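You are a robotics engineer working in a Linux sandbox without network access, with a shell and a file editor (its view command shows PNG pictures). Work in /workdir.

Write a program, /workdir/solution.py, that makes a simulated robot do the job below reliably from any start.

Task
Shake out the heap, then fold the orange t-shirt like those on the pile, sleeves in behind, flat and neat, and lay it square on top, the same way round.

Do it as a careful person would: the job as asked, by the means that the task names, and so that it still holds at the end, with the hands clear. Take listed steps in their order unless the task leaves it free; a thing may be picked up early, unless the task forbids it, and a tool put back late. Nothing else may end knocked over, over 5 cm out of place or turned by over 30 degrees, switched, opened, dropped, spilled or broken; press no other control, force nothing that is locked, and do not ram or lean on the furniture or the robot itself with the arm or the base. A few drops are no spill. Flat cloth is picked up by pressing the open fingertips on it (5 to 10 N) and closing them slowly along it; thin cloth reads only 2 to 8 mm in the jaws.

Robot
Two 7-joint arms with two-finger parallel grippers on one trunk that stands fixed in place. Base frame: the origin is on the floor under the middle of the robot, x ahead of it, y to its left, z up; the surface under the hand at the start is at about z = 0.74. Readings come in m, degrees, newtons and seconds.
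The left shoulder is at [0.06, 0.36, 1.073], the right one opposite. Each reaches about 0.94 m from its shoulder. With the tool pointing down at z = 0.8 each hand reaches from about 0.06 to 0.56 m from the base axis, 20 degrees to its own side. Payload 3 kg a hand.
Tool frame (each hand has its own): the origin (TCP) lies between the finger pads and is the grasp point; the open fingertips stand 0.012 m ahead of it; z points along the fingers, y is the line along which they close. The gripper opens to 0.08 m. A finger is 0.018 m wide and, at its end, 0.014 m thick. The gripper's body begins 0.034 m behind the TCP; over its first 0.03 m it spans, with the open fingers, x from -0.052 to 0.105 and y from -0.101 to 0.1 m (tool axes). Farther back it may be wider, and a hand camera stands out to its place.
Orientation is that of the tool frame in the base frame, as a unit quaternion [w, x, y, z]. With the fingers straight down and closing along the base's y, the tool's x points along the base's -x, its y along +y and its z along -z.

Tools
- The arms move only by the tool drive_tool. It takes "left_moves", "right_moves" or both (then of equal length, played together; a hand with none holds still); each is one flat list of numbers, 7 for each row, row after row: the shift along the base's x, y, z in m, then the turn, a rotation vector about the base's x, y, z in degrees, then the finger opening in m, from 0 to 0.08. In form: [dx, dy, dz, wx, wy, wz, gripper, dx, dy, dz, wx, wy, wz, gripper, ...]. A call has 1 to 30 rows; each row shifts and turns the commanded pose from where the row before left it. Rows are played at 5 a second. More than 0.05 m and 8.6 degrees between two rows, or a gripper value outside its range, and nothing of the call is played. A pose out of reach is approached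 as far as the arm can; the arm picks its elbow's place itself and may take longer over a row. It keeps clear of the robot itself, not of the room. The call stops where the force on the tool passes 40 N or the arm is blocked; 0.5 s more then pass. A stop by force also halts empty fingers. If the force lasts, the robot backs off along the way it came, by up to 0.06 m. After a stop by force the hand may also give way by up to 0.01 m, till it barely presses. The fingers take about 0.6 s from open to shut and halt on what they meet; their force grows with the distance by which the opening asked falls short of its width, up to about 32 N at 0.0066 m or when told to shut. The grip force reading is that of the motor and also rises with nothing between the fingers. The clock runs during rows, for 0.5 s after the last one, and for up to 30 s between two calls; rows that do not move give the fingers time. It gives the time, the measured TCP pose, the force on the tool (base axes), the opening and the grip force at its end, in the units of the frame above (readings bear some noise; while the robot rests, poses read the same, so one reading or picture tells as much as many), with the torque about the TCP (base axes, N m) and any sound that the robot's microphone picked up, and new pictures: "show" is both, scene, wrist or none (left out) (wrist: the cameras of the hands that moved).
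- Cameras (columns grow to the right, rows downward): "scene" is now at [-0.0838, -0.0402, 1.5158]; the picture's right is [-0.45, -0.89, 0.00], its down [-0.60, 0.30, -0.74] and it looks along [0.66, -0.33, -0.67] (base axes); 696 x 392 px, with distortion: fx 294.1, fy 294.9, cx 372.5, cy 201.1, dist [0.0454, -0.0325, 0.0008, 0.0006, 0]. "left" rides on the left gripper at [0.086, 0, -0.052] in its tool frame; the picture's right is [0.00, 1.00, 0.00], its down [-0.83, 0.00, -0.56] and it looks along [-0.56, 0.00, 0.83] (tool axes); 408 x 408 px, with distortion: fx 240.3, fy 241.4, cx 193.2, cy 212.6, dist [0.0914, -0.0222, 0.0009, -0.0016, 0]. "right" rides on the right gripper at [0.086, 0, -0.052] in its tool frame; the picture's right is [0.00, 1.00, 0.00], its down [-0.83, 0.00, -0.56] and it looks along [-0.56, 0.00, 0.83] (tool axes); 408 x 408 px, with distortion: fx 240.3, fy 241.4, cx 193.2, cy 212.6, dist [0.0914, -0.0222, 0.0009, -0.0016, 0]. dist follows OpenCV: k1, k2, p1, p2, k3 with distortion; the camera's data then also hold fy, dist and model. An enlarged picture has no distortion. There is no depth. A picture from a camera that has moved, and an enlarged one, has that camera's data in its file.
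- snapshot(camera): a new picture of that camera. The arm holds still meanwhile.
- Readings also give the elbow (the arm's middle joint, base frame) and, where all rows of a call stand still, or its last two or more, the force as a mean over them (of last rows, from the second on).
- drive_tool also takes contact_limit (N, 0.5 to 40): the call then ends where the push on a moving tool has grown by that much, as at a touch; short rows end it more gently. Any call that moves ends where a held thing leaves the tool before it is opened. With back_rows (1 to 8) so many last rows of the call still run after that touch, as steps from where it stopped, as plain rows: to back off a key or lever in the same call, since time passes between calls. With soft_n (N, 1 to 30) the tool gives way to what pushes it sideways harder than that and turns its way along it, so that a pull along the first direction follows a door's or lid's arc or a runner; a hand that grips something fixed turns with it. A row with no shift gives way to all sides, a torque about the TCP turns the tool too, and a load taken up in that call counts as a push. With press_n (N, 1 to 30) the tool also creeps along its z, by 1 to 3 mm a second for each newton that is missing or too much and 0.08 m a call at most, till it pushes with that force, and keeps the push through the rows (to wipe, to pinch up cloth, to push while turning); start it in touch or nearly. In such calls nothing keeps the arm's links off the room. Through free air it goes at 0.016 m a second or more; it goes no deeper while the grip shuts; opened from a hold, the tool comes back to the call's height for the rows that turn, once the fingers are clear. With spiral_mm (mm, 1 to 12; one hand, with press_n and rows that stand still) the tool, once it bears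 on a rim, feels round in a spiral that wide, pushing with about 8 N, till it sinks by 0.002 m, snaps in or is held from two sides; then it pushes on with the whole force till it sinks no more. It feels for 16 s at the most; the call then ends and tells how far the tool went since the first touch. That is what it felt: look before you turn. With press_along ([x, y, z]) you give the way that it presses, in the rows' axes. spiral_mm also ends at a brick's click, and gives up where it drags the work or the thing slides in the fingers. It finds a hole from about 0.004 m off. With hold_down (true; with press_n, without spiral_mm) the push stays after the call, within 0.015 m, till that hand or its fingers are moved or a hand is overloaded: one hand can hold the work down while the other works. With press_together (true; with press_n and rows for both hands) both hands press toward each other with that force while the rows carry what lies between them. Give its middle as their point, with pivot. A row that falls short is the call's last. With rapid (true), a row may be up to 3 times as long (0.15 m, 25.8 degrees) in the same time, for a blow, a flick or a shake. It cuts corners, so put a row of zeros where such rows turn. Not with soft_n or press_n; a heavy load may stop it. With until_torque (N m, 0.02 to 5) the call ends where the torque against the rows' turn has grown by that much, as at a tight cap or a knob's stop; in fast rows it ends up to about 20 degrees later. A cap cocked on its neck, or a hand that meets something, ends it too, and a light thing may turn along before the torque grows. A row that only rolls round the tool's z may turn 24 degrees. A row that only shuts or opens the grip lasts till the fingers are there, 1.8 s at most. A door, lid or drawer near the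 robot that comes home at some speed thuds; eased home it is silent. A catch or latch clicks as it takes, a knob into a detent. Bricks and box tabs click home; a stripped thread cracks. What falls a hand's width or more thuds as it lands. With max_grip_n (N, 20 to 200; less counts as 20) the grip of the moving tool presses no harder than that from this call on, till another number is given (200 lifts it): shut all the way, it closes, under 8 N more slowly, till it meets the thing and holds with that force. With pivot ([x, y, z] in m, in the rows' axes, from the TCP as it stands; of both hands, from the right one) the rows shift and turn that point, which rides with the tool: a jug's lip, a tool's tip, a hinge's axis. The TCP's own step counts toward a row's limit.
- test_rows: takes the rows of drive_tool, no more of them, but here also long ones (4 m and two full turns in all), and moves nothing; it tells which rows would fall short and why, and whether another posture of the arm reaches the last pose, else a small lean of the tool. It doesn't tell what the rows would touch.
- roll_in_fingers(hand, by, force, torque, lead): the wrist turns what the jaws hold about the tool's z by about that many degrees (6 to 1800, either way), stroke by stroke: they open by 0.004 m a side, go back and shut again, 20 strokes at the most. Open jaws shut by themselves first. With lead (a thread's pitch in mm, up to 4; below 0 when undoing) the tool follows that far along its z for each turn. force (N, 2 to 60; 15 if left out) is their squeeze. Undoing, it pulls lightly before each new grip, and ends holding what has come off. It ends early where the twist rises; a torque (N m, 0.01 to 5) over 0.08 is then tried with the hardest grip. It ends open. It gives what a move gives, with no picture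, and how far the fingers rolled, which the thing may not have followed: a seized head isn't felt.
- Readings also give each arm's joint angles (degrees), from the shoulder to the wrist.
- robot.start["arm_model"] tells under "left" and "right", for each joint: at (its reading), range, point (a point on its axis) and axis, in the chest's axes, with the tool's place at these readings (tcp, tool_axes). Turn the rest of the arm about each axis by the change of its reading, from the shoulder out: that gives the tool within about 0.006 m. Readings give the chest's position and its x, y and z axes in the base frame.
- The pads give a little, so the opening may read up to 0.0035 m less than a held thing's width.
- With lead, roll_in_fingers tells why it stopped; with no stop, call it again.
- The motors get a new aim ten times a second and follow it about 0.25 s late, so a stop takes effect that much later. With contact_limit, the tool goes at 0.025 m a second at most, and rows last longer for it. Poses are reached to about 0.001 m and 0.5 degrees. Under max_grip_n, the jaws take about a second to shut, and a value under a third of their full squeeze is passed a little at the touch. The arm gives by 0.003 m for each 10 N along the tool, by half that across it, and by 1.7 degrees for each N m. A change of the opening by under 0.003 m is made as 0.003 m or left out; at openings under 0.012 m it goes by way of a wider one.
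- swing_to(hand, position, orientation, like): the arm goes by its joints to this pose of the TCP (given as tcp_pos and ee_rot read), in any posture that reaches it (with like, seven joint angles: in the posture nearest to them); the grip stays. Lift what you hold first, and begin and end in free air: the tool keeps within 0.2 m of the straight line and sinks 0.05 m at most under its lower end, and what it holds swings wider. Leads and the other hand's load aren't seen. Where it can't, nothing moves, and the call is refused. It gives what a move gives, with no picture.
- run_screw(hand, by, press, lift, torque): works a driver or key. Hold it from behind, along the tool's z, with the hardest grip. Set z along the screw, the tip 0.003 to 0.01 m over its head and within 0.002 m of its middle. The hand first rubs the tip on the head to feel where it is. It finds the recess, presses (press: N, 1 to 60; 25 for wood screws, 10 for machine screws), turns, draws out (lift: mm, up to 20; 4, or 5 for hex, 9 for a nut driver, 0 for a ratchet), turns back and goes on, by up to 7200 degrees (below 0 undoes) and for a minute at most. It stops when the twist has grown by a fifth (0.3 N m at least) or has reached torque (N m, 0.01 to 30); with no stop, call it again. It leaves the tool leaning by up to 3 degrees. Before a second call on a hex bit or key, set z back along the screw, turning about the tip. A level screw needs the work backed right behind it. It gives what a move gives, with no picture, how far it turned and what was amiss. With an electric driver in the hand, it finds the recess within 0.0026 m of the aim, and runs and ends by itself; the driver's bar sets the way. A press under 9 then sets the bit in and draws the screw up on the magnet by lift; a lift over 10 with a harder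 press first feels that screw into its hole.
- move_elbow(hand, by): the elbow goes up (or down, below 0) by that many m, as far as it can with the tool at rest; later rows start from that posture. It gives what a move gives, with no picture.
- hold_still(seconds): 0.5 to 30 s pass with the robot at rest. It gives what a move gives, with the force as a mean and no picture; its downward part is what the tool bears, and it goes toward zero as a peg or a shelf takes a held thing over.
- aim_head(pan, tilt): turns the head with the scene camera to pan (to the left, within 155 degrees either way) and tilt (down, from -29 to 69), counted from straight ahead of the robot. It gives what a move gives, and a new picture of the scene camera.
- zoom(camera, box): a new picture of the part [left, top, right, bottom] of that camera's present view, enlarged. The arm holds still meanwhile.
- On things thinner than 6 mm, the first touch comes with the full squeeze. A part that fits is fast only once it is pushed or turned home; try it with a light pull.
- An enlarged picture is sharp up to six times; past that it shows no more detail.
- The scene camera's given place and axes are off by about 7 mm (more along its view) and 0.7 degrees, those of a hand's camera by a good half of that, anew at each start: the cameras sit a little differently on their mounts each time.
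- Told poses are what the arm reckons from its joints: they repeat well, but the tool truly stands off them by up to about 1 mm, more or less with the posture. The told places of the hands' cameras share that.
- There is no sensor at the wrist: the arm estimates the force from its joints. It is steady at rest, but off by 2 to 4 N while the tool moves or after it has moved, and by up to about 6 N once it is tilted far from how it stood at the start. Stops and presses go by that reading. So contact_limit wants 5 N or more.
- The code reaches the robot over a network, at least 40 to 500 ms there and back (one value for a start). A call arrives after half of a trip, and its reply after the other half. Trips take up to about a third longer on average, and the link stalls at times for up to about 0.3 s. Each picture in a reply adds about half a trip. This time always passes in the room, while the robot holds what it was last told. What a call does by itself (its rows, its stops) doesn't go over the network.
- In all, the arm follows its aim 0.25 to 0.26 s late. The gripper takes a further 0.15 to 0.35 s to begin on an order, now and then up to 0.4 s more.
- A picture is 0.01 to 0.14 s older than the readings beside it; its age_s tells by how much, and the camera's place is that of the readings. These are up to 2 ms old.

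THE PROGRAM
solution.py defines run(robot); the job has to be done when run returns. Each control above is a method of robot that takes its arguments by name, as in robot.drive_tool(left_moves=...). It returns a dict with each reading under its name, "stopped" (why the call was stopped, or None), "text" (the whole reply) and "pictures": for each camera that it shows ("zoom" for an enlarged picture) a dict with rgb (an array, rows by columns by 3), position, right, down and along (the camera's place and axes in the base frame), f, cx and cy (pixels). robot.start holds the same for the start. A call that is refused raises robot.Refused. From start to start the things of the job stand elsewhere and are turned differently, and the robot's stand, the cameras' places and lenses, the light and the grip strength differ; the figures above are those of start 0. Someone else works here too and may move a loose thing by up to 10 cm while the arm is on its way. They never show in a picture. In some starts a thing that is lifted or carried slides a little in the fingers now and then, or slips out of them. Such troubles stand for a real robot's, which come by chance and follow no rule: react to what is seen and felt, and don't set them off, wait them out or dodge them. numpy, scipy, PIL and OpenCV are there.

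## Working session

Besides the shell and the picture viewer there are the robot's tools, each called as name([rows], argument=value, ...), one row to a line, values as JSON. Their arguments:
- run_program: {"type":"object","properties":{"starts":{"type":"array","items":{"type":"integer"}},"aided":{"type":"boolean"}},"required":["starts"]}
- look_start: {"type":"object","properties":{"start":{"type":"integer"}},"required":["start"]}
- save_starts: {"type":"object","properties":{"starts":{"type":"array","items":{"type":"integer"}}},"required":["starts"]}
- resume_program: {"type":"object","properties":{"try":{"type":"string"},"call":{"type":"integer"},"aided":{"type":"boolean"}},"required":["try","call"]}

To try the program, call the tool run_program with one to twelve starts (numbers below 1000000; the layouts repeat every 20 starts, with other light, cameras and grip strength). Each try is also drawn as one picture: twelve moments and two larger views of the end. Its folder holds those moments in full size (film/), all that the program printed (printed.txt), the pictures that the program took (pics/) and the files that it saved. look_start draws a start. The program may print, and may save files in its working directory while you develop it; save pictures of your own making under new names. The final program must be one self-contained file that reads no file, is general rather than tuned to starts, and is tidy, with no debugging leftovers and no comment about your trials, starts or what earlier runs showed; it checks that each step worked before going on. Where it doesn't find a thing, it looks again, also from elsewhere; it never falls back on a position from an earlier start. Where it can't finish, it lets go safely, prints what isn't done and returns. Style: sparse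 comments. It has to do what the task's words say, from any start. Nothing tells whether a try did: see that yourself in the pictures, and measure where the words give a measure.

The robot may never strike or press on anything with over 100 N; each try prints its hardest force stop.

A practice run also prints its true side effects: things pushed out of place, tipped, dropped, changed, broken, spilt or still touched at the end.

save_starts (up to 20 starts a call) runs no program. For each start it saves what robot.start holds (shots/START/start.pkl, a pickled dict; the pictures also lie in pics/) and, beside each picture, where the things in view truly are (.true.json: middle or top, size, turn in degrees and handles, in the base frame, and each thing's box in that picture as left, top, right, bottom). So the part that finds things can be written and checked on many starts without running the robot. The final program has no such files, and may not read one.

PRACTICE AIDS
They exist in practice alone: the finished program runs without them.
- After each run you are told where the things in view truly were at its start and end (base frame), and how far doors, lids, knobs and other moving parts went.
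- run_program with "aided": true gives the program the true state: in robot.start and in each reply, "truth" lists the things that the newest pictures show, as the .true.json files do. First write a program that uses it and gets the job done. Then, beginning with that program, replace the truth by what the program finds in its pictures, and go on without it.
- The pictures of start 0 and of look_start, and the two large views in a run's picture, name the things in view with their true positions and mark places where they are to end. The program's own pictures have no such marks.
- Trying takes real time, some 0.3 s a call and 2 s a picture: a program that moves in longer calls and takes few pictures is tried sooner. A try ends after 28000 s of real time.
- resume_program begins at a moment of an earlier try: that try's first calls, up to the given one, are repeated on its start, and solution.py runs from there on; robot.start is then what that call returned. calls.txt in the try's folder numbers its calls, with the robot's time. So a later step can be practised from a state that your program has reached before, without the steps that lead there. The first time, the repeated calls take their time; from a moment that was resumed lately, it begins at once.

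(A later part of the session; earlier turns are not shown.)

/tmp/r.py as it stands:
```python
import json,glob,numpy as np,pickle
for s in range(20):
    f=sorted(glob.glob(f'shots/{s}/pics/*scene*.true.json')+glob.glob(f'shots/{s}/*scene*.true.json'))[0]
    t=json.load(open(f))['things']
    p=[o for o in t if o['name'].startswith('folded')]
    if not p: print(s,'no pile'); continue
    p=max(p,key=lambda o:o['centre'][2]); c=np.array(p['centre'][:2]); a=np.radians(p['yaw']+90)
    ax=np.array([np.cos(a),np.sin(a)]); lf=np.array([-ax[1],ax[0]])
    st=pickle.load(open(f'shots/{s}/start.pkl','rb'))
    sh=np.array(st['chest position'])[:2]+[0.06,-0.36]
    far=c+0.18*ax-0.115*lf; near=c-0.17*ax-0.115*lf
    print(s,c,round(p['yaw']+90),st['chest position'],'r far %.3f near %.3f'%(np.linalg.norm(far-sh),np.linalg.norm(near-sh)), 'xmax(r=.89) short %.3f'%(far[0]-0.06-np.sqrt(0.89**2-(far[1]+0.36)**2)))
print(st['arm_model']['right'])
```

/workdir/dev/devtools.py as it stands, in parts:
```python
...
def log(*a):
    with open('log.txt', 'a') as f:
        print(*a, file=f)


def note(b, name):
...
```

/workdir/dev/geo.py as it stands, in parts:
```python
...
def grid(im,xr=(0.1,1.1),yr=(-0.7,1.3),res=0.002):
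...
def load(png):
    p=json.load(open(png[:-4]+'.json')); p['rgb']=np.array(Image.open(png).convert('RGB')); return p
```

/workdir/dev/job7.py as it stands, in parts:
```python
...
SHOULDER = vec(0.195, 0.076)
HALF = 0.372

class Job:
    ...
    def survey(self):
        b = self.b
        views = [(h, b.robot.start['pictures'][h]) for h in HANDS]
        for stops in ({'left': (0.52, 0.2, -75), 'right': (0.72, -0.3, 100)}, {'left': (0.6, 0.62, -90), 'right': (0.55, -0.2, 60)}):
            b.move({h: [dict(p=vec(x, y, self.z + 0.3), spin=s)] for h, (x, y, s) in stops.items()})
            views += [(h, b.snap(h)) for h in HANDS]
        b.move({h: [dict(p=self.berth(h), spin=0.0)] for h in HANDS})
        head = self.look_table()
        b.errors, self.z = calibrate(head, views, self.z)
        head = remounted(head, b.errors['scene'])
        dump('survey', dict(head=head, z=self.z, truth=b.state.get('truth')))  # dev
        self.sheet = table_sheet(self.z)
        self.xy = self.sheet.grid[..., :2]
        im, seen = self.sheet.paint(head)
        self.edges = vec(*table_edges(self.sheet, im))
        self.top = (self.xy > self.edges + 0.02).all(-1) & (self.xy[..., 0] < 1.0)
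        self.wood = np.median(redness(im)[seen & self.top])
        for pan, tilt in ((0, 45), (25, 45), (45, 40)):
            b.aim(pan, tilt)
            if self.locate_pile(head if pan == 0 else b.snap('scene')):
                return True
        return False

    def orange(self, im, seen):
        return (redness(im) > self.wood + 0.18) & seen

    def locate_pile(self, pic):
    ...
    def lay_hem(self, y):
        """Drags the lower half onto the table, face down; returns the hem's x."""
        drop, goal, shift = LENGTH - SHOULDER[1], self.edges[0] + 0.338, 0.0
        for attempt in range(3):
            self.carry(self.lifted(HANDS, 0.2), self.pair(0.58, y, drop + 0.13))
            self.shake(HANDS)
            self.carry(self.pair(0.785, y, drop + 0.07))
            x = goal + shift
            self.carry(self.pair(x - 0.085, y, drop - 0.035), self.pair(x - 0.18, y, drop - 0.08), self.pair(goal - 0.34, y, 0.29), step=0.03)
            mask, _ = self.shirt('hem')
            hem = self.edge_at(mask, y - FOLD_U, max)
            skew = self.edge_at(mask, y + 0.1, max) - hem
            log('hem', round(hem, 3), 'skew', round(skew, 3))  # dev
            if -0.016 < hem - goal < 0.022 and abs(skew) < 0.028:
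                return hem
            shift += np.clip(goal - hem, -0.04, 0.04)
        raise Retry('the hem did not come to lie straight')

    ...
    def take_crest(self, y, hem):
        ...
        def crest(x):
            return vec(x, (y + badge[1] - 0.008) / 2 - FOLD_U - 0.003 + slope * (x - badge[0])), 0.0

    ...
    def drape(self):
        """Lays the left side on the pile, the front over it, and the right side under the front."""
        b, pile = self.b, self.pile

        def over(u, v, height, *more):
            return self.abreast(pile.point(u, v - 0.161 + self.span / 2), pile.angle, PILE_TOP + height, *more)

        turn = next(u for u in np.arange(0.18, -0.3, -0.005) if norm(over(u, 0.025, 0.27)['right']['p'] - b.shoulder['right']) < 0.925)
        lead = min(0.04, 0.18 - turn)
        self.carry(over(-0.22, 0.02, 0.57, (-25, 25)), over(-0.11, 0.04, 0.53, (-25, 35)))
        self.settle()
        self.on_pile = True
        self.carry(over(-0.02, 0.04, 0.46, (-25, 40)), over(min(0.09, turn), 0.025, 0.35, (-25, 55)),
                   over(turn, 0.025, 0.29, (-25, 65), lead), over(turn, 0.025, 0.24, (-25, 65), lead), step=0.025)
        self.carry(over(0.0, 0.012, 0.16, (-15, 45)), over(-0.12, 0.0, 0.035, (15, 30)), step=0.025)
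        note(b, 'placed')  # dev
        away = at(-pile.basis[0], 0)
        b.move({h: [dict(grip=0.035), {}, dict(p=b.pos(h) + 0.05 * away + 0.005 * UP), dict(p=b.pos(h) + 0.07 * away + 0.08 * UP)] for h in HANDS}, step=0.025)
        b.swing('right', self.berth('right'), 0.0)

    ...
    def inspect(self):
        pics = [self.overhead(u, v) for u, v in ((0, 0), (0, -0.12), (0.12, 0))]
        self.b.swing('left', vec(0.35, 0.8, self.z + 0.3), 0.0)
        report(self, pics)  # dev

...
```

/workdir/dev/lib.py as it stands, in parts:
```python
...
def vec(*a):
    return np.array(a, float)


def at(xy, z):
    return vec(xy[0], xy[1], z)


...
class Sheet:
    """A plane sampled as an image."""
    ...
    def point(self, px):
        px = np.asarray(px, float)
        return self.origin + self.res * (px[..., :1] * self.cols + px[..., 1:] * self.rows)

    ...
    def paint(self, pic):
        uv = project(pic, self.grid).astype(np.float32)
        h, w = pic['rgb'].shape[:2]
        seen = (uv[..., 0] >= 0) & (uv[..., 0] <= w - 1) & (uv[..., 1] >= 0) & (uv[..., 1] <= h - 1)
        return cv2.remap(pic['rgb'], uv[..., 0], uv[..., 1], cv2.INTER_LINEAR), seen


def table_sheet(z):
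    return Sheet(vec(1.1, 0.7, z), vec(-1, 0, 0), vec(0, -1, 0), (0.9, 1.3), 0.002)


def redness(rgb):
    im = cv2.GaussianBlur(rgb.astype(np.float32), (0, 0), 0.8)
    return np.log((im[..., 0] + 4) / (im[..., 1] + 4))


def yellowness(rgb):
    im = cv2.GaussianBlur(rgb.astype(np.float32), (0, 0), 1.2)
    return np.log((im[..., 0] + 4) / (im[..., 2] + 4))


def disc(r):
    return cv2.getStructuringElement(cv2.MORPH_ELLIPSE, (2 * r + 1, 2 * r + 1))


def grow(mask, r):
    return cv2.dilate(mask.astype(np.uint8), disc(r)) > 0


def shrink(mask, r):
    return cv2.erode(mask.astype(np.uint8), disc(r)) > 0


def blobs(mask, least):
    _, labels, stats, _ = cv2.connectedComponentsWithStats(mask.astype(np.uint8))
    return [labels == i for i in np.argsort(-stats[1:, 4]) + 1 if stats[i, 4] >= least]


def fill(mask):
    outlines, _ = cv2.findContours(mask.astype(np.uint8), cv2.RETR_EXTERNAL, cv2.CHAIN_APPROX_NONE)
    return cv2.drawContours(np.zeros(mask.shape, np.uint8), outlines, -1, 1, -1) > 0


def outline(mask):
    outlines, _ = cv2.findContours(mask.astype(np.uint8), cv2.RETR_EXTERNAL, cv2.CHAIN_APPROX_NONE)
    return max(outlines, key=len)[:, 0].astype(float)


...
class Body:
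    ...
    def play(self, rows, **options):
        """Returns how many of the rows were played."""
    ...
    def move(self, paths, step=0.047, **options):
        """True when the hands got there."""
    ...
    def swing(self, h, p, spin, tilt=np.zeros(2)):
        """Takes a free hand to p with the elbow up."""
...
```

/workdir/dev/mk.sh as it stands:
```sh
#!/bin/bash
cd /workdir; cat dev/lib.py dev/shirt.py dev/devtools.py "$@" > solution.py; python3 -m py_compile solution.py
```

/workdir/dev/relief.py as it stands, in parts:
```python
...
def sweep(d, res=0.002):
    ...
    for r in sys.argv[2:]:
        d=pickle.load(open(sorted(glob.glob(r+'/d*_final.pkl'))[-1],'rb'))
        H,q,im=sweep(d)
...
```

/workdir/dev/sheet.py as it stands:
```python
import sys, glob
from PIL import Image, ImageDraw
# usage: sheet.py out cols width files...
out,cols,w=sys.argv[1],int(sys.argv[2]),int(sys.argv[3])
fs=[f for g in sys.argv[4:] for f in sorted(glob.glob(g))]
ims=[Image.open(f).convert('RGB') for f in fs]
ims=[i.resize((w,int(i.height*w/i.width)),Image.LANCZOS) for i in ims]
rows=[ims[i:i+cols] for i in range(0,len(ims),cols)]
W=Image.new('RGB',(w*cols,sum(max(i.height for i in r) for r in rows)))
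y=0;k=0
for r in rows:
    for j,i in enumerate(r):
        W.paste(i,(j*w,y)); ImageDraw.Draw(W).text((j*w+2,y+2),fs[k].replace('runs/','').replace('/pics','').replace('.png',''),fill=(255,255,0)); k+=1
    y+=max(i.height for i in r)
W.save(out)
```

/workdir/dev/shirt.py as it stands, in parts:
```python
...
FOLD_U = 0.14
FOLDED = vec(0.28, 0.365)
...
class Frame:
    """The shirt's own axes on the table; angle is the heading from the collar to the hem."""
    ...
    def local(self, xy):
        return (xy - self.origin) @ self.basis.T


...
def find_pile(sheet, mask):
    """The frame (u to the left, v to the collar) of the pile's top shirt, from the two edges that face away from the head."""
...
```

View /tmp/a.png

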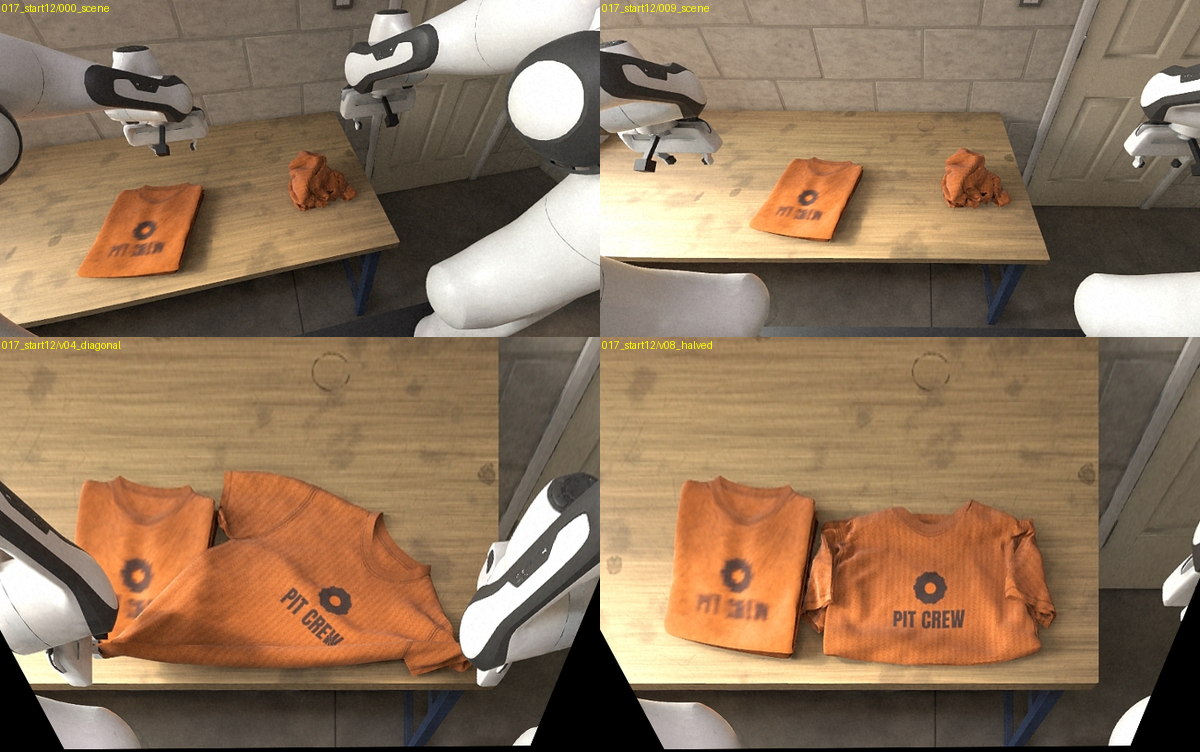

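```bash
cd /workdir; cat > /tmp/p.py <<'E'
import sys,glob,pickle; sys.path.insert(0,'/workdir')
import numpy as np, cv2, solution as S
def orange(im,wood,k,lo=238,hi=252):
    glare=np.clip((cv2.GaussianBlur(im[...,0].astype(np.float32),(0,0),1.5)-lo)/(hi-lo),0,1)
    return S.redness(im)>wood+0.18-k*glare
def orange2(im,wood,k):
    x=im.astype(np.float32)
    x[...,0]=np.where(x[...,0]>245,np.maximum(x[...,0],0),x[...,0])
    return None
for f in sorted(glob.glob('runs/017*/d00_survey.pkl'))+['runs/008_start6/d00_survey.pkl']:
    d=pickle.load(open(f,'rb')); z=d.get('z',0.74)
    tr=[o for o in d['truth'] if o['name'].startswith('folded')]; tr=max(tr,key=lambda o:o['centre'][2])
    for gain in (1,1.12,1.25):
        p=dict(d['head']); p['rgb']=np.clip(p['rgb']*float(gain),0,255).astype(np.uint8)
        t=S.table_sheet(z); i0,s0=t.paint(p); xy=t.grid[...,:2]; top=(xy>(0.37,-0.36)).all(-1)&(xy[...,0]<1); wood=np.median(S.redness(i0)[s0&top&(i0[...,0]<240)])
        sh=S.table_sheet(z+S.PILE_TOP); im,seen=sh.paint(p); o=[]
        for k in (0,0.14,0.2,0.26):
            r=None
            for m in S.blobs(S.fill(orange(im,wood,k)&seen),15000):
                fr=S.find_pile(sh,m)
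                if fr is not None and fr.origin[1]>0.15: r=(*np.round((fr.origin-tr['centre'][:2])*1000).astype(int).tolist(), round(float(fr.angle-90-tr['yaw']),1))
            o.append(r)
        print(f.split('/')[1],gain,round(float(wood),2),o)
E
python3 /tmp/p.py
```

```text
017_start1 1 0.19 [(2, 0, 0.0), (2, 0, 0.0), (2, 0, 0.0), (2, 0, 0.0)]
017_start1 1.12 0.19 [(2, 0, 0.0), (2, 0, 0.0), (2, 0, 0.0), (2, 0, 0.0)]
017_start1 1.25 0.19 [(2, 0, 0.0), (2, 0, 0.0), (2, 0, 0.0), (2, 0, 0.0)]
017_start10 1 0.26 [(1, -1, 0.1), (1, -1, 0.1), (1, -1, 0.1), (1, -1, 0.1)]
017_start10 1.12 0.26 [(1, -1, 0.5), (1, 0, -0.2), (1, 0, -0.4), (1, 0, -0.5)]
017_start10 1.25 0.26 [(1, -4, 2.2), (1, -1, -0.0), (1, 1, -1.3), None]
017_start12 1 0.2 [(0, -5, 3.0), (0, -3, 1.0), (1, -2, 0.3), None]
017_start12 1.12 0.2 [(2, -16, 15.7), (0, -4, 2.7), (1, -2, 1.7), None]
017_start12 1.25 0.2 [None, (0, -8, 7.0), (1, -3, 5.1), None]
017_start3 1 0.21 [(0, -1, 0.1), (0, -1, 0.1), (0, -1, 0.1), (0, -1, 0.1)]
017_start3 1.12 0.21 [(0, -1, 0.5), (0, 0, -0.4), (0, 0, -0.7), (0, 0, -0.8)]
017_start3 1.25 0.21 [(0, -4, 1.9), (0, 0, 0.4), (0, 2, -0.7), None]
008_start6 1 0.21 [(-1, 1, 0.1), (-1, 1, -0.2), (-1, 1, -0.3), (-1, 1, -0.3)]
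008_start6 1.12 0.21 [(0, 0, 0.8), (-1, 2, -0.5), (-1, 3, -1.2), None]
008_start6 1.25 0.21 [(0, -5, 3.7), (-1, 1, 0.6), (-1, 2, 0.1), None]
```

```bash
cd /workdir; python3 - <<'E'
s=open('/tmp/p.py').read()
a=s.index('def orange(');b=s.index('for f in sorted')
s=s[:a]+'''def orange(im,wood,k):
    red=S.redness(im)
    low,high=cv2.erode(red,S.disc(8)),cv2.dilate(red,S.disc(8))
    glare=S.grow(im[...,0]>245,4)
    return (red>wood+0.18)|(glare&(red>np.maximum(low+k,(low+high)/2)))
'''+s[b:]
s=s.replace('(0,0.14,0.2,0.26)','(0.08,0.1,0.12,0.15)').replace("o.append(r)","o.append(r)\n            if '12' in f and k==0.1: v=im[...,::-1].copy(); m=orange(im,wood,k); v[m^S.shrink(m,1)]=(0,255,0); V.append(v[130:390,20:300])").replace("for f in sorted","V=[]\nfor f in sorted")+"\ncv2.imwrite('/tmp/a.png',np.hstack(V))"
open('/tmp/p.py','w').write(s)
E
python3 /tmp/p.py
```

```text
017_start1 1 0.19 [(2, 0, 0.0), (2, 0, 0.0), (2, 0, 0.0), (2, 0, 0.0)]
017_start1 1.12 0.19 [(2, 0, 0.0), (2, 0, 0.0), (2, 0, 0.0), (2, 0, 0.0)]
017_start1 1.25 0.19 [(2, 0, 0.0), (2, 0, 0.0), (2, 0, 0.0), (2, 0, 0.0)]
017_start10 1 0.26 [(1, -1, -0.1), (1, -1, -0.1), (1, -1, -0.1), (1, -1, -0.1)]
017_start10 1.12 0.26 [(1, -1, 0.1), (1, -1, 0.1), (1, -1, 0.1), (1, -1, 0.1)]
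017_start10 1.25 0.26 [(1, -3, 1.2), (1, -3, 1.2), (1, -3, 1.2), (1, -3, 1.2)]
017_start12 1 0.2 [(0, -4, 2.0), (0, -4, 2.0), (0, -4, 2.0), (0, -4, 2.0)]
017_start12 1.12 0.2 [(0, -5, 2.1), (0, -5, 2.1), (0, -5, 2.1), (0, -5, 2.1)]
017_start12 1.25 0.2 [(0, -7, 2.8), (0, -7, 2.8), (0, -7, 2.8), None]
017_start3 1 0.21 [(0, -1, 0.0), (0, -1, 0.0), (0, -1, 0.0), (0, -1, 0.0)]
017_start3 1.12 0.21 [(0, -1, 0.2), (0, -1, 0.2), (0, -1, 0.2), (0, -1, 0.2)]
017_start3 1.25 0.21 [(0, -3, 1.0), (0, -3, 1.0), (0, -3, 1.0), (0, -3, 1.0)]
008_start6 1 0.21 [(-1, 1, -0.3), (-1, 1, -0.3), (-1, 1, -0.3), (-1, 1, -0.3)]
008_start6 1.12 0.21 [(-1, 1, 0.1), (-1, 1, 0.1), (-1, 1, 0.1), (-1, 1, 0.1)]
008_start6 1.25 0.21 [(0, 0, 0.3), (0, 0, 0.3), (0, 0, 0.3), (0, 0, 0.3)]
```

View /tmp/a.png

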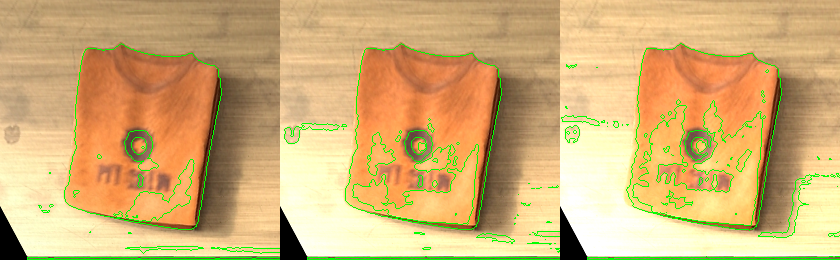

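```bash
cd /workdir; python3 - <<'E'
s=open('/tmp/p.py').read()
a=s.index('def orange(');b=s.index('V=[]')
s=s[:a]+'''def orange(im,wood,k):
    blue=cv2.GaussianBlur(im[...,2].astype(np.float32),(0,0),0.8)
    low,high=cv2.erode(blue,S.disc(6)),cv2.dilate(blue,S.disc(6))
    burnt=(im[...,0]>235)&(low<0.7*high)&(blue<low+k*(high-low))&(S.yellowness(im)>0.5)
    return (S.redness(im)>wood+0.18)|burnt
'''+s[b:]
s=s.replace('(0.08,0.1,0.12,0.15)','(0.3,0.4,0.5,0.6)').replace('k==0.1','k==0.5')
open('/tmp/p.py','w').write(s)
E
python3 /tmp/p.py
```

```text
017_start1 1 0.19 [(2, 0, 0.0), (2, 0, 0.0), (2, 0, 0.0), (2, 0, 0.0)]
017_start1 1.12 0.19 [(2, 0, 0.0), (2, 0, 0.0), (2, 0, 0.0), (2, 0, 0.0)]
017_start1 1.25 0.19 [(2, 0, 0.0), (2, 0, 0.0), (2, 0, 0.0), (2, 0, 0.0)]
017_start10 1 0.26 [(1, -1, 0.1), (1, -1, 0.1), (1, -1, 0.1), (1, -1, -0.0)]
017_start10 1.12 0.26 [(1, -1, 0.5), (1, -1, 0.5), (1, -1, 0.3), (1, -1, -0.1)]
017_start10 1.25 0.26 [(1, -3, 1.2), (1, -2, 0.7), (1, -2, 0.4), (1, -1, -0.1)]
017_start12 1 0.2 [(0, -5, 2.7), (0, -4, 2.0), (0, -4, 1.5), (0, -3, 0.9)]
017_start12 1.12 0.2 [(1, -12, 10.9), (0, -5, 2.0), (0, -4, 1.4), (0, -3, 0.9)]
017_start12 1.25 0.2 [None, None, None, None]
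017_start3 1 0.21 [(0, -1, 0.1), (0, -1, 0.1), (0, -1, 0.0), (0, 0, -0.1)]
017_start3 1.12 0.21 [(0, -1, 0.5), (0, -1, 0.5), (0, -1, 0.3), (0, -1, -0.1)]
017_start3 1.25 0.21 [(0, -3, 1.2), (0, -2, 0.5), (0, -2, 0.1), (0, -1, -0.3)]
008_start6 1 0.21 [(-1, 1, 0.1), (-1, 1, 0.1), (-1, 1, -0.2), (-1, 1, -0.5)]
008_start6 1.12 0.21 [(0, 0, 0.4), (-1, 0, 0.2), (-1, 1, -0.3), (-1, 1, -0.5)]
008_start6 1.25 0.21 [(0, 0, 0.4), (0, 0, 0.1), (-1, 1, -0.3), (-1, 1, -0.5)]
```

View /tmp/a.png

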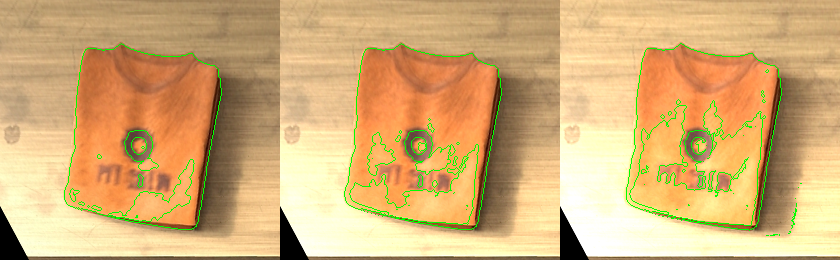

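```bash
cd /workdir; cat > dev/hull.py <<'E'
# outline of the final stack: hull.py out runs...
import sys,glob,pickle; sys.path.insert(0,'/workdir'); sys.path.insert(0,'/workdir/dev')
import numpy as np, cv2, solution as S, warnings
from relief import sweep
warnings.simplefilter('ignore')
out=[]
for r in sys.argv[2:]:
  for f in sorted(glob.glob(r+'/d*_final.pkl')):
    d=pickle.load(open(f,'rb')); pile=S.Frame(*d['pile']); z=d['z']
    if d['truth']:
        tr=[o for o in pickle.load(open(glob.glob(r+'/d00_survey.pkl')[0],'rb'))['truth'] if o['name'].startswith('folded')] if glob.glob(r+'/d00_survey.pkl') else []
        if tr: tr=max(tr,key=lambda o:o['centre'][2]); pile=S.Frame(np.array(tr['centre'][:2]),tr['yaw']+90); d['pile']=(pile.origin,pile.angle)
    hull=0
    for h in (0.04,0.05,0.06,0.07):
        sh=S.Sheet(S.at(pile.point(0.22,0.26),z+h),S.at(-pile.basis[1],0),S.at(-pile.basis[0],0),(0.52,0.44),0.002); m=True
        for p in d['pics']:
            im,seen=sh.paint(p); red=S.redness(im); lo,hi=np.percentile(red[seen],[25,75]); m=m&(S.blobs(S.fill(seen&(red>hi-0.45*(hi-lo))),100)[0]|~seen)
        hull=hull|m
    hull=S.blobs(hull,100)[0]
    uv=pile.local(sh.grid[...,:2]); u,v=uv[...,0],uv[...,1]
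    f3=lambda a:' '.join(f'{1000*x:4.0f}' for x in a)
    H,q,im=sweep(d)
    print(r[5:],'left',f3([u[hull&(abs(v-t)<0.003)].max() for t in (-0.15,-0.08,0,0.08,0.12)]),'| right',f3([u[hull&(abs(v-t)<0.003)].min() for t in (-0.15,0,0.12)]),'| near',f3([v[hull&(abs(u-t)<0.003)].min() for t in (0.11,0,-0.11)]),'| top',f3([np.percentile(H[(abs(u)<0.125)&(v>-0.17)&(v<0.11)&(q>0.4)],k)-0.039 for k in (5,50,95,99.5)]),end=' ')
    if d['truth']:
        t=d['truth'][0]; print('neck',f3(pile.local(np.array(t['neck'][:2]))),'top',f3([t['top_z']-0.779]))
    else: print()
    col=cv2.applyColorMap(np.uint8(np.clip((H-0.03)/0.07,0,1)*255),cv2.COLORMAP_JET); col[q<0.3]//=3; col[~hull]=0
    sh=S.Sheet(S.at(pile.point(0.22,0.26),z+0.06),S.at(-pile.basis[1],0),S.at(-pile.basis[0],0),(0.52,0.44),0.002)
    t=cv2.resize(np.vstack([col[20:245,25:195],sh.paint(d['pics'][0])[0][20:245,25:195,::-1]]),None,fx=1.5,fy=1.5)
    for y0 in (0,225): cv2.rectangle(t,(int((110-71.5-25)*1.5),int((y0+130-93-20)*1.5)),(int((110+71.5-25)*1.5),int((y0+130+93-20)*1.5)),(255,255,255),1)
    cv2.putText(t,r[5:],(2,12),0,0.45,(255,255,255)); out.append(t)
cv2.imwrite(sys.argv[1],np.hstack(out))
E
python3 dev/hull.py /tmp/a.png runs/017_start{1,3,10,12}; cat dev/e4head.py; tail -8 runs/017_start3/calls.txt
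```

```text
017_start1 left  144  158  158  154  152 | right -138 -152 -134 | near -170 -178 -182 | top   15   27   43   51 neck  -20  149 top   50
017_start3 left  136  152  158  156  154 | right -130 -146 -132 | near -190 -190 -186 | top   13   25   41   51 neck    8  140 top   54
017_start10 left  156  162  164  152  138 | right -136 -154 -140 | near -208 -204 -192 | top   11   25   41   47 neck    6  136 top   49
017_start12 left  134  146  154  148  140 | right -126 -154 -114 | near -198 -194 -188 | top   15   29   47   53 neck   10  147 top   56


def resume(robot, wood, z, errors):
    job = Job(robot)
    b = job.b
    b.errors = {n: vec(*e) for n, e in errors.items()}
    job.z, job.wood = z, wood
    job.sheet = table_sheet(z)
    job.xy = job.sheet.grid[..., :2]
    job.pile = job.xy[..., 1] > 0.19
    job.pile_y, job.edge_y = 0.2, -0.38
    return job


def run(robot):
    job = resume(robot, 0.188, 0.7391, {'scene': [0.0015, -0.0048, -0.0069, -0.0029, -0.0135, 0.0035], 'left': [-0.003, 0.0017, -0.0008, -0.0068, 0.0043, 0.0006], 'right': [0.0027, 0.0028, -0.0026, -0.0007, 0.0025, -0.0001]})
    b = job.b
78 177.0 s snapshot
79 179.2 s swing_to
80 179.3 s snapshot
81 181.0 s swing_to
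82 181.0 s snapshot
83 183.2 s swing_to
84 184.7 s aim_head
85 184.8 s zoom
```

View /tmp/a.png

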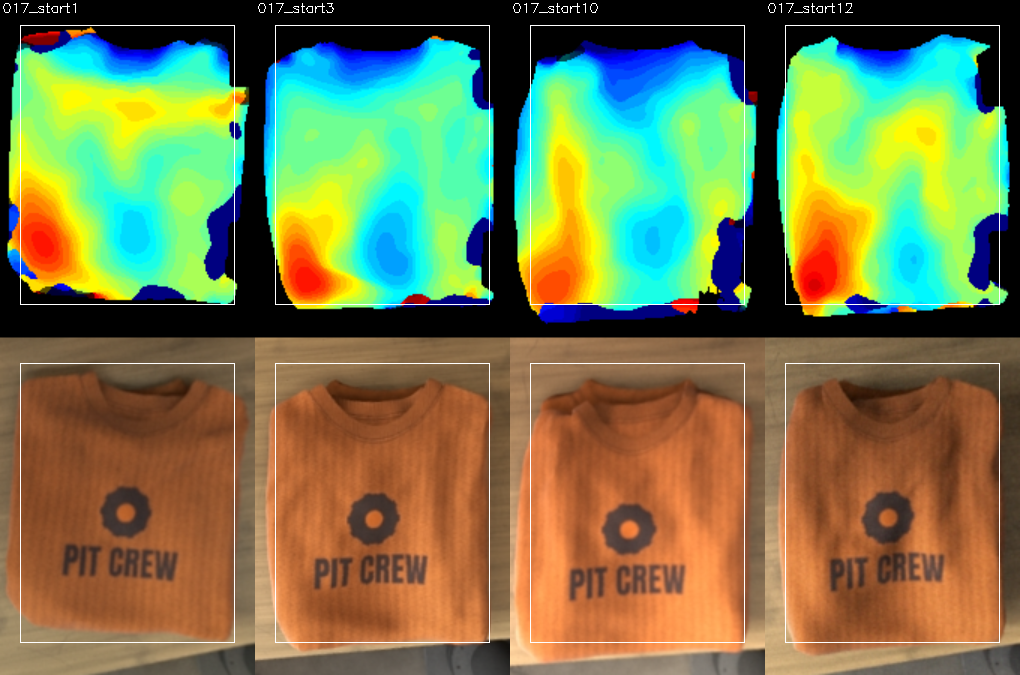

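```bash
cd /workdir; grep calibration runs/017_start3/log.txt; python3 - <<'E'
s=open('dev/job7.py').read()
s=s.replace("""        return (redness(im) > self.wood + 0.18) & seen
""","""        return ((redness(im) > self.wood + 0.18) | burnt_rim(im)) & seen
""")
s=s.replace("self.wood = np.median(redness(im)[seen & self.top])","self.wood = np.median(redness(im)[seen & self.top & (im[..., 0] < 245)])")
s=s.replace("HALF = 0.372","HALF = 0.386")
s=s.replace("self.edges[0] + 0.338, 0.0","self.edges[0] + 0.338, -0.018")
s=s.replace("- FOLD_U - 0.003 + slope","- FOLD_U + 0.004 + slope")
s=s.replace("v - 0.161 + self.span","v - 0.155 + self.span")
s=s.replace("np.arange(0.18, -0.3, -0.005)","np.arange(0.16, -0.3, -0.005)").replace("min(0.04, 0.18 - turn)","min(0.04, 0.16 - turn)")
s=s.replace("over(-0.22, 0.02, 0.57, (-25, 25)), over(-0.11, 0.04, 0.53, (-25, 35))","over(-0.24, 0.02, 0.57, (-25, 25)), over(-0.14, 0.04, 0.523, (-25, 35))")
s=s.replace("over(-0.02, 0.04, 0.46, (-25, 40)), over(min(0.09, turn), 0.025, 0.35, (-25, 55))","over(-0.05, 0.04, 0.453, (-25, 40)), over(min(0.06, turn), 0.025, 0.343, (-25, 55))")
s=s.replace("over(turn, 0.025, 0.29, (-25, 65), lead), over(turn, 0.025, 0.24, (-25, 65), lead)","over(turn, 0.025, 0.275, (-25, 65), lead), over(turn, 0.025, 0.233, (-25, 65), lead)")
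open('dev/job7.py','w').write(s)
s=open('dev/lib.py').read()
s=s.replace('''def blobs(mask, least):''','''def burnt_rim(im):
    """The rim of cloth so brightly lit that only its blue tells it from the table."""
    blue = cv2.GaussianBlur(im[..., 2].astype(np.float32), (0, 0), 0.8)
    low, high = cv2.erode(blue, disc(6)), cv2.dilate(blue, disc(6))
    return (im[..., 0] > 235) & (yellowness(im) > 0.5) & (low < 0.7 * high) & (blue < 0.35 * low + 0.65 * high)


def blobs(mask, least):''')
open('dev/lib.py','w').write(s)
E
cat > dev/mkresume.py <<'E'
# prints a resume() for a run: mkresume.py run
import sys,re,pickle,ast; sys.path.insert(0,'/workdir')
r=sys.argv[1]; L=open(r+'/log.txt').read()
m=re.search(r'calibration .*? ([\d.]+) (\{.*\})',L); p=re.findall(r'pile \[([\d. ]+)\] (\S+)',L)[0]
import glob; d=pickle.load(open(glob.glob(r+'/d01_heap.pkl')[0],'rb'))
print(f'''

def resume(robot):
    job = Job(robot)
    job.b.errors = {{n: vec(*e) for n, e in {m.group(2)}.items()}}
    job.z, job.wood = {m.group(1)}, {float(d['wood'])}
    job.sheet = table_sheet(job.z)
    job.xy = job.sheet.grid[..., :2]
    job.edges = vec(0.35, -0.38)
    job.top = (job.xy > job.edges + 0.02).all(-1) & (job.xy[..., 0] < 1.0)
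    job.pile = Frame(vec({', '.join(p[0].split())}), {p[1]})
    job.pile_y = min(job.pile.point(-FOLDED[0] / 2, v)[1] for v in (-0.18, 0.18))
    job.pile_mask = np.zeros(job.top.shape, np.uint8)
    cv2.fillPoly(job.pile_mask, [np.int32({__import__('solution').outline(d['pile'])[::12].astype(int).tolist()})], 1)
    job.pile_mask = job.pile_mask > 0
    return job
''')
E
dev/mk.sh dev/job7.py dev/e8.py; python3 dev/mkresume.py runs/017_start3 > dev/r.py
cat > dev/e9.py <<'E'


whole = run


def run(robot):
    if robot.start['time'] < 5:
        return whole(robot)
    job = resume(robot)
    b, pile = job.b, job.pile
    for force, spots in ((12, [(0.1, -0.14)]), (25, [(0.12, -0.16), (0.12, -0.11), (0.08, -0.16)])):
        b.swing('left', at(pile.point(*spots[0]), job.z + 0.16), 0.0)
        for s in spots:
            b.move({'left': [dict(p=at(pile.point(*s), job.z + 0.13), grip=0.03), dict(p=at(pile.point(*s), job.z + 0.085))]})
            b.play({'left': [[0] * 6 + [0.03]] * 8}, press_n=force)
            note(b, 'pressed')
            b.move({'left': [dict(p=at(pile.point(*s), job.z + 0.13))]}, step=0.02)
        job.inspect()
E
dev/mk.sh dev/job7.py dev/e8.py dev/r.py dev/e9.py
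```

```text
calibration [131, 43, 102, 108, 178, 201] 0.34 0.7401 {'scene': [-0.003, 0.0023, -0.0138, 0.0006, 0.0048, -0.012], 'left': [0.0005, -0.0013, -0.0045, -0.0051, -0.0028, 0.0058], 'right': [-0.0, -0.0044, 0.0037, -0.0, 0.0043, -0.0056]}
```

resume_program(try="017_start3", call=85, aided=true)

```text
start 3: the program ran to its end; ended at 228 s after 31 calls; force stops 0; side effects: none; picture: runs/019_start3/film.png
truly, at the start (base frame, m): orange t-shirt middle [0.632, -0.167, 0.784], its own corners (two of the hem, then the upper outer ends) [[0.538, -0.175, 0.743], [0.642, -0.149, 0.742], [0.551, -0.292, 0.752], [0.563, -0.108, 0.741]], the middle of its top edge [0.741, -0.199, 0.744], 12% lying open; folded orange t-shirt middle [0.57, 0.335, 0.769], turned -95.0 degrees; folded orange t-shirt middle [0.586, 0.332, 0.749], turned -98.0 degrees
truly, at the end (base frame, m): orange t-shirt middle [0.545, 0.342, 0.792], its own corners (two of the hem, then the upper outer ends) [[0.666, 0.34, 0.781], [0.676, 0.246, 0.794], [0.624, 0.359, 0.795], [0.581, 0.313, 0.788]], the middle of its top edge [0.71, 0.331, 0.785], 29% lying open
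```

run_program(starts=[4,5,6,14], aided=true)

```text
start 4: the program ran to its end; ended at 177 s after 80 calls; force stops 0; side effects: none; picture: runs/020_start4/film.png
truly, at the start (base frame, m): orange t-shirt middle [0.632, -0.167, 0.784], its own corners (two of the hem, then the upper outer ends) [[0.538, -0.175, 0.743], [0.642, -0.149, 0.742], [0.551, -0.292, 0.752], [0.563, -0.108, 0.741]], the middle of its top edge [0.741, -0.199, 0.744], 12% lying open; folded orange t-shirt middle [0.586, 0.364, 0.769], turned -99.0 degrees; folded orange t-shirt middle [0.601, 0.364, 0.749], turned -102.0 degrees
truly, at the end (base frame, m): orange t-shirt middle [0.581, 0.353, 0.792], its own corners (two of the hem, then the upper outer ends) [[0.669, 0.31, 0.785], [0.669, 0.261, 0.803], [0.668, 0.358, 0.796], [0.655, 0.265, 0.78]], the middle of its top edge [0.771, 0.323, 0.778], 29% lying open

start 5: the program ran to its end; ended at 177 s after 80 calls; force stops 0; side effects: none; picture: runs/020_start5/film.png
truly, at the start (base frame, m): orange t-shirt middle [0.649, -0.212, 0.784], its own corners (two of the hem, then the upper outer ends) [[0.742, -0.205, 0.743], [0.638, -0.231, 0.742], [0.729, -0.087, 0.752], [0.717, -0.272, 0.741]], the middle of its top edge [0.539, -0.181, 0.744], 12% lying open; folded orange t-shirt middle [0.581, 0.359, 0.769], turned -90.0 degrees; folded orange t-shirt middle [0.599, 0.363, 0.749], turned -92.0 degrees
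truly, at the end (base frame, m): orange t-shirt middle [0.58, 0.348, 0.793], its own corners (two of the hem, then the upper outer ends) [[0.677, 0.318, 0.785], [0.69, 0.281, 0.797], [0.665, 0.365, 0.792], [0.669, 0.277, 0.78]], the middle of its top edge [0.769, 0.353, 0.781], 29% lying open

start 6: the program ran to its end; ended at 221 s after 85 calls; force stops 0; side effects: work tee is still touched; picture: runs/020_start6/film.png
truly, at the start (base frame, m): orange t-shirt middle [0.632, -0.167, 0.784], its own corners (two of the hem, then the upper outer ends) [[0.538, -0.175, 0.743], [0.642, -0.149, 0.742], [0.551, -0.292, 0.752], [0.563, -0.108, 0.741]], the middle of its top edge [0.741, -0.199, 0.744], 12% lying open; folded orange t-shirt middle [0.58, 0.381, 0.769], turned -83.0 degrees; folded orange t-shirt middle [0.595, 0.393, 0.749], turned -86.0 degrees
truly, at the end (base frame, m): orange t-shirt middle [0.777, -0.283, 0.855], its own corners (two of the hem, then the upper outer ends) [[0.732, -0.255, 0.742], [0.782, -0.347, 0.836], [0.793, -0.381, 0.88], [0.687, -0.223, 0.744]], the middle of its top edge [0.847, -0.23, 0.742], 14% lying open; folded orange t-shirt middle [0.58, 0.381, 0.769], turned -83.0 degrees; folded orange t-shirt middle [0.595, 0.393, 0.749], turned -86.0 degrees

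start 14: the program ran to its end; ended at 166 s after 80 calls; force stops 0; side effects: none; picture: runs/020_start14/film.png
truly, at the start (base frame, m): orange t-shirt middle [0.648, -0.213, 0.784], its own corners (two of the hem, then the upper outer ends) [[0.742, -0.205, 0.743], [0.638, -0.231, 0.742], [0.729, -0.088, 0.752], [0.717, -0.272, 0.741]], the middle of its top edge [0.539, -0.181, 0.744], 12% lying open; folded orange t-shirt middle [0.583, 0.358, 0.769], turned -87.0 degrees; folded orange t-shirt middle [0.598, 0.366, 0.749], turned -89.0 degrees
truly, at the end (base frame, m): orange t-shirt middle [0.569, 0.352, 0.793], its own corners (two of the hem, then the upper outer ends) [[0.632, 0.31, 0.786], [0.691, 0.302, 0.791], [0.65, 0.387, 0.786], [0.667, 0.281, 0.78]], the middle of its top edge [0.774, 0.361, 0.774], 29% lying open
```

```bash
cd /workdir; grep -E "pressed|RESULT" runs/019_start3/log.txt | cut -c1-100; for s in 4 5 14; do echo == $s; grep -E "hem |short|halved: f|RETRY|stopped|placed|Error" runs/020_start$s/log.txt | cut -c1-160; done; grep -v -E "joints|truth|calibration" runs/020_start6/log.txt | cut -c1-200; python3 dev/hull.py /tmp/a.png runs/019_start3 runs/020_start{4,5,14}; python3 dev/sheet.py /tmp/b.png 4 400 'runs/020_start6/v*.png'
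```

```text
[190.4] pressed: l [0.44, 0.446, 0.805] o=0.0302 r [0.45, -0.58, 1.04] o=0.0351
RESULT {'corners': [[-0.129, -0.186], [-0.131, 0.145], [0.152, 0.131], [0.123, -0.181]], 'own_corner
[206.5] pressed: l [0.422, 0.468, 0.802] o=0.0299 r [0.45, -0.58, 1.04] o=0.0351
[211.3] pressed: l [0.472, 0.463, 0.801] o=0.0304 r [0.45, -0.58, 1.04] o=0.0351
[216.1] pressed: l [0.418, 0.428, 0.802] o=0.0299 r [0.45, -0.58, 1.04] o=0.0351
RESULT {'corners': [[-0.129, -0.186], [-0.131, 0.145], [0.152, 0.131], [0.126, -0.179]], 'own_corner
== 4
hem 0.7 skew 0.006
short -0.001
halved: fold 0.404 half 0.387 by hem 0.387 skew 0.004 badge 0.004 turn -2.4
[153.8] placed: l [0.682, 0.224, 0.814] o=0.0072 r [0.414, 0.267, 0.814] o=0.0064
== 5
hem 0.69 skew 0.01
short -0.005
halved: fold 0.398 half 0.382 by hem 0.391 skew 0.01 badge 0.006 turn -1.5
[159.8] placed: l [0.69, 0.241, 0.815] o=0.0072 r [0.425, 0.24, 0.814] o=0.0046
== 14
hem 0.702 skew 0.004
short 0.001
halved: fold 0.404 half 0.377 by hem 0.385 skew 0.004 badge 0.01 turn -3.9
[149.5] placed: l [0.707, 0.246, 0.814] o=0.0062 r [0.437, 0.23, 0.814] o=0.0064
layout 6
pile [0.5791 0.3824] 6.42
[14.0] heap: l [0.449, 0.581, 1.041] o=0.0801 r [0.45, -0.58, 1.04] o=0.0801
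[37.9] pinched: l [0.449, 0.581, 1.041] o=0.0801 r [0.579, -0.299, 0.754] o=0.0073
[53.3] tail: l [0.45, 0.581, 1.04] o=0.0801 r [0.688, -0.202, 1.311] o=0.0046
[62.8] pinched: l [0.575, -0.015, 0.754] o=0.0049 r [0.688, -0.202, 1.311] o=0.0046
span 0.611 sag 0.158
span 0.711 sag 0.1
span 0.75 sag 0.052
span 0.763 sag 0.032
[89.5] diagonal: l [0.378, 0.454, 0.817] o=0.0042 r [0.378, -0.31, 0.816] o=0.0046
collar [ 0.662 -0.179] 134 0.0016 badge 866
[95.7] shoulder: l [0.377, 0.454, 0.887] o=0.0598 r [0.42, -0.549, 0.941] o=0.0598
collar [ 0.664 -0.179] 134 0.0021 0.0017
[112.5] pinched: l [0.753, 0.014, 0.755] o=0.0073 r [0.47, -0.262, 0.755] o=0.0073
[128.9] hem: l [0.344, 0.183, 1.032] o=0.0024 r [0.345, -0.208, 1.031] o=0.0028
hem 0.702 skew 0.006
[134.2] halving: l [0.671, 0.182, 0.866] o=0.0024 r [0.67, -0.206, 0.866] o=0.0028
short 0.001
[145.1] halved: l [0.5, 0.55, 0.991] o=0.0353 r [0.401, -0.5, 0.881] o=0.035
halved: fold 0.404 half 0.38 by hem 0.385 skew -0.002 badge 0.008 turn -2.1
[159.1] pinched: l [0.682, -0.154, 0.758] o=0.0088 r [0.428, -0.141, 0.757] o=0.0063
[168.2] RETRY the shirt slipped in the fingers: l [0.703, 0.005, 1.321] o=0.0084 r [0.497, -0.166, 1.321] o=0.0035
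pile [0.5791 0.3824] 6.35
[189.2] heap: l [0.451, 0.58, 1.041] o=0.0798 r [0.45, -0.58, 1.041] o=0.0798
[200.5] pinched: l [0.45, 0.58, 1.042] o=0.0798 r [0.492, -0.219, 0.757] o=0.0053
[215.7] tail: l [0.45, 0.58, 1.042] o=0.0798 r [0.688, -0.203, 1.311] o=0.0046
[218.2] tail: l [0.45, 0.58, 1.041] o=0.0798 r [0.747, -0.268, 1.212] o=0.0046
[220.6] tail: l [0.45, 0.58, 1.041] o=0.0798 r [0.788, -0.315, 1.111] o=0.0046
[220.6] RETRY the shirt is out of reach: l [0.45, 0.58, 1.041] o=0.0798 r [0.788, -0.315, 1.111] o=0.0046
019_start3 left  140  152  158  156  156 | right -138 -146 -126 | near -192 -190 -186 | top   11   23   33   37 neck    9  140 top   42
019_start3 left  140  154  158  156  156 | right -138 -146 -128 | near -190 -190 -186 | top   11   25   31   33 neck    9  140 top   36
020_start4 left  132  132  120  116  112 | right -136 -156 -140 | near -134 -178 -176 | top   17   23   35   39 neck  -12  189 top   40
020_start5 left  136  132  132  136  136 | right -116 -152 -118 | near -174 -176 -176 | top   17   25   37   57 neck   -6  188 top   49
020_start14 left  134  132  130  136  136 | right -114 -150 -114 | near -178 -182 -178 | top   11   27   41   43 neck   -7  191 top   44
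```

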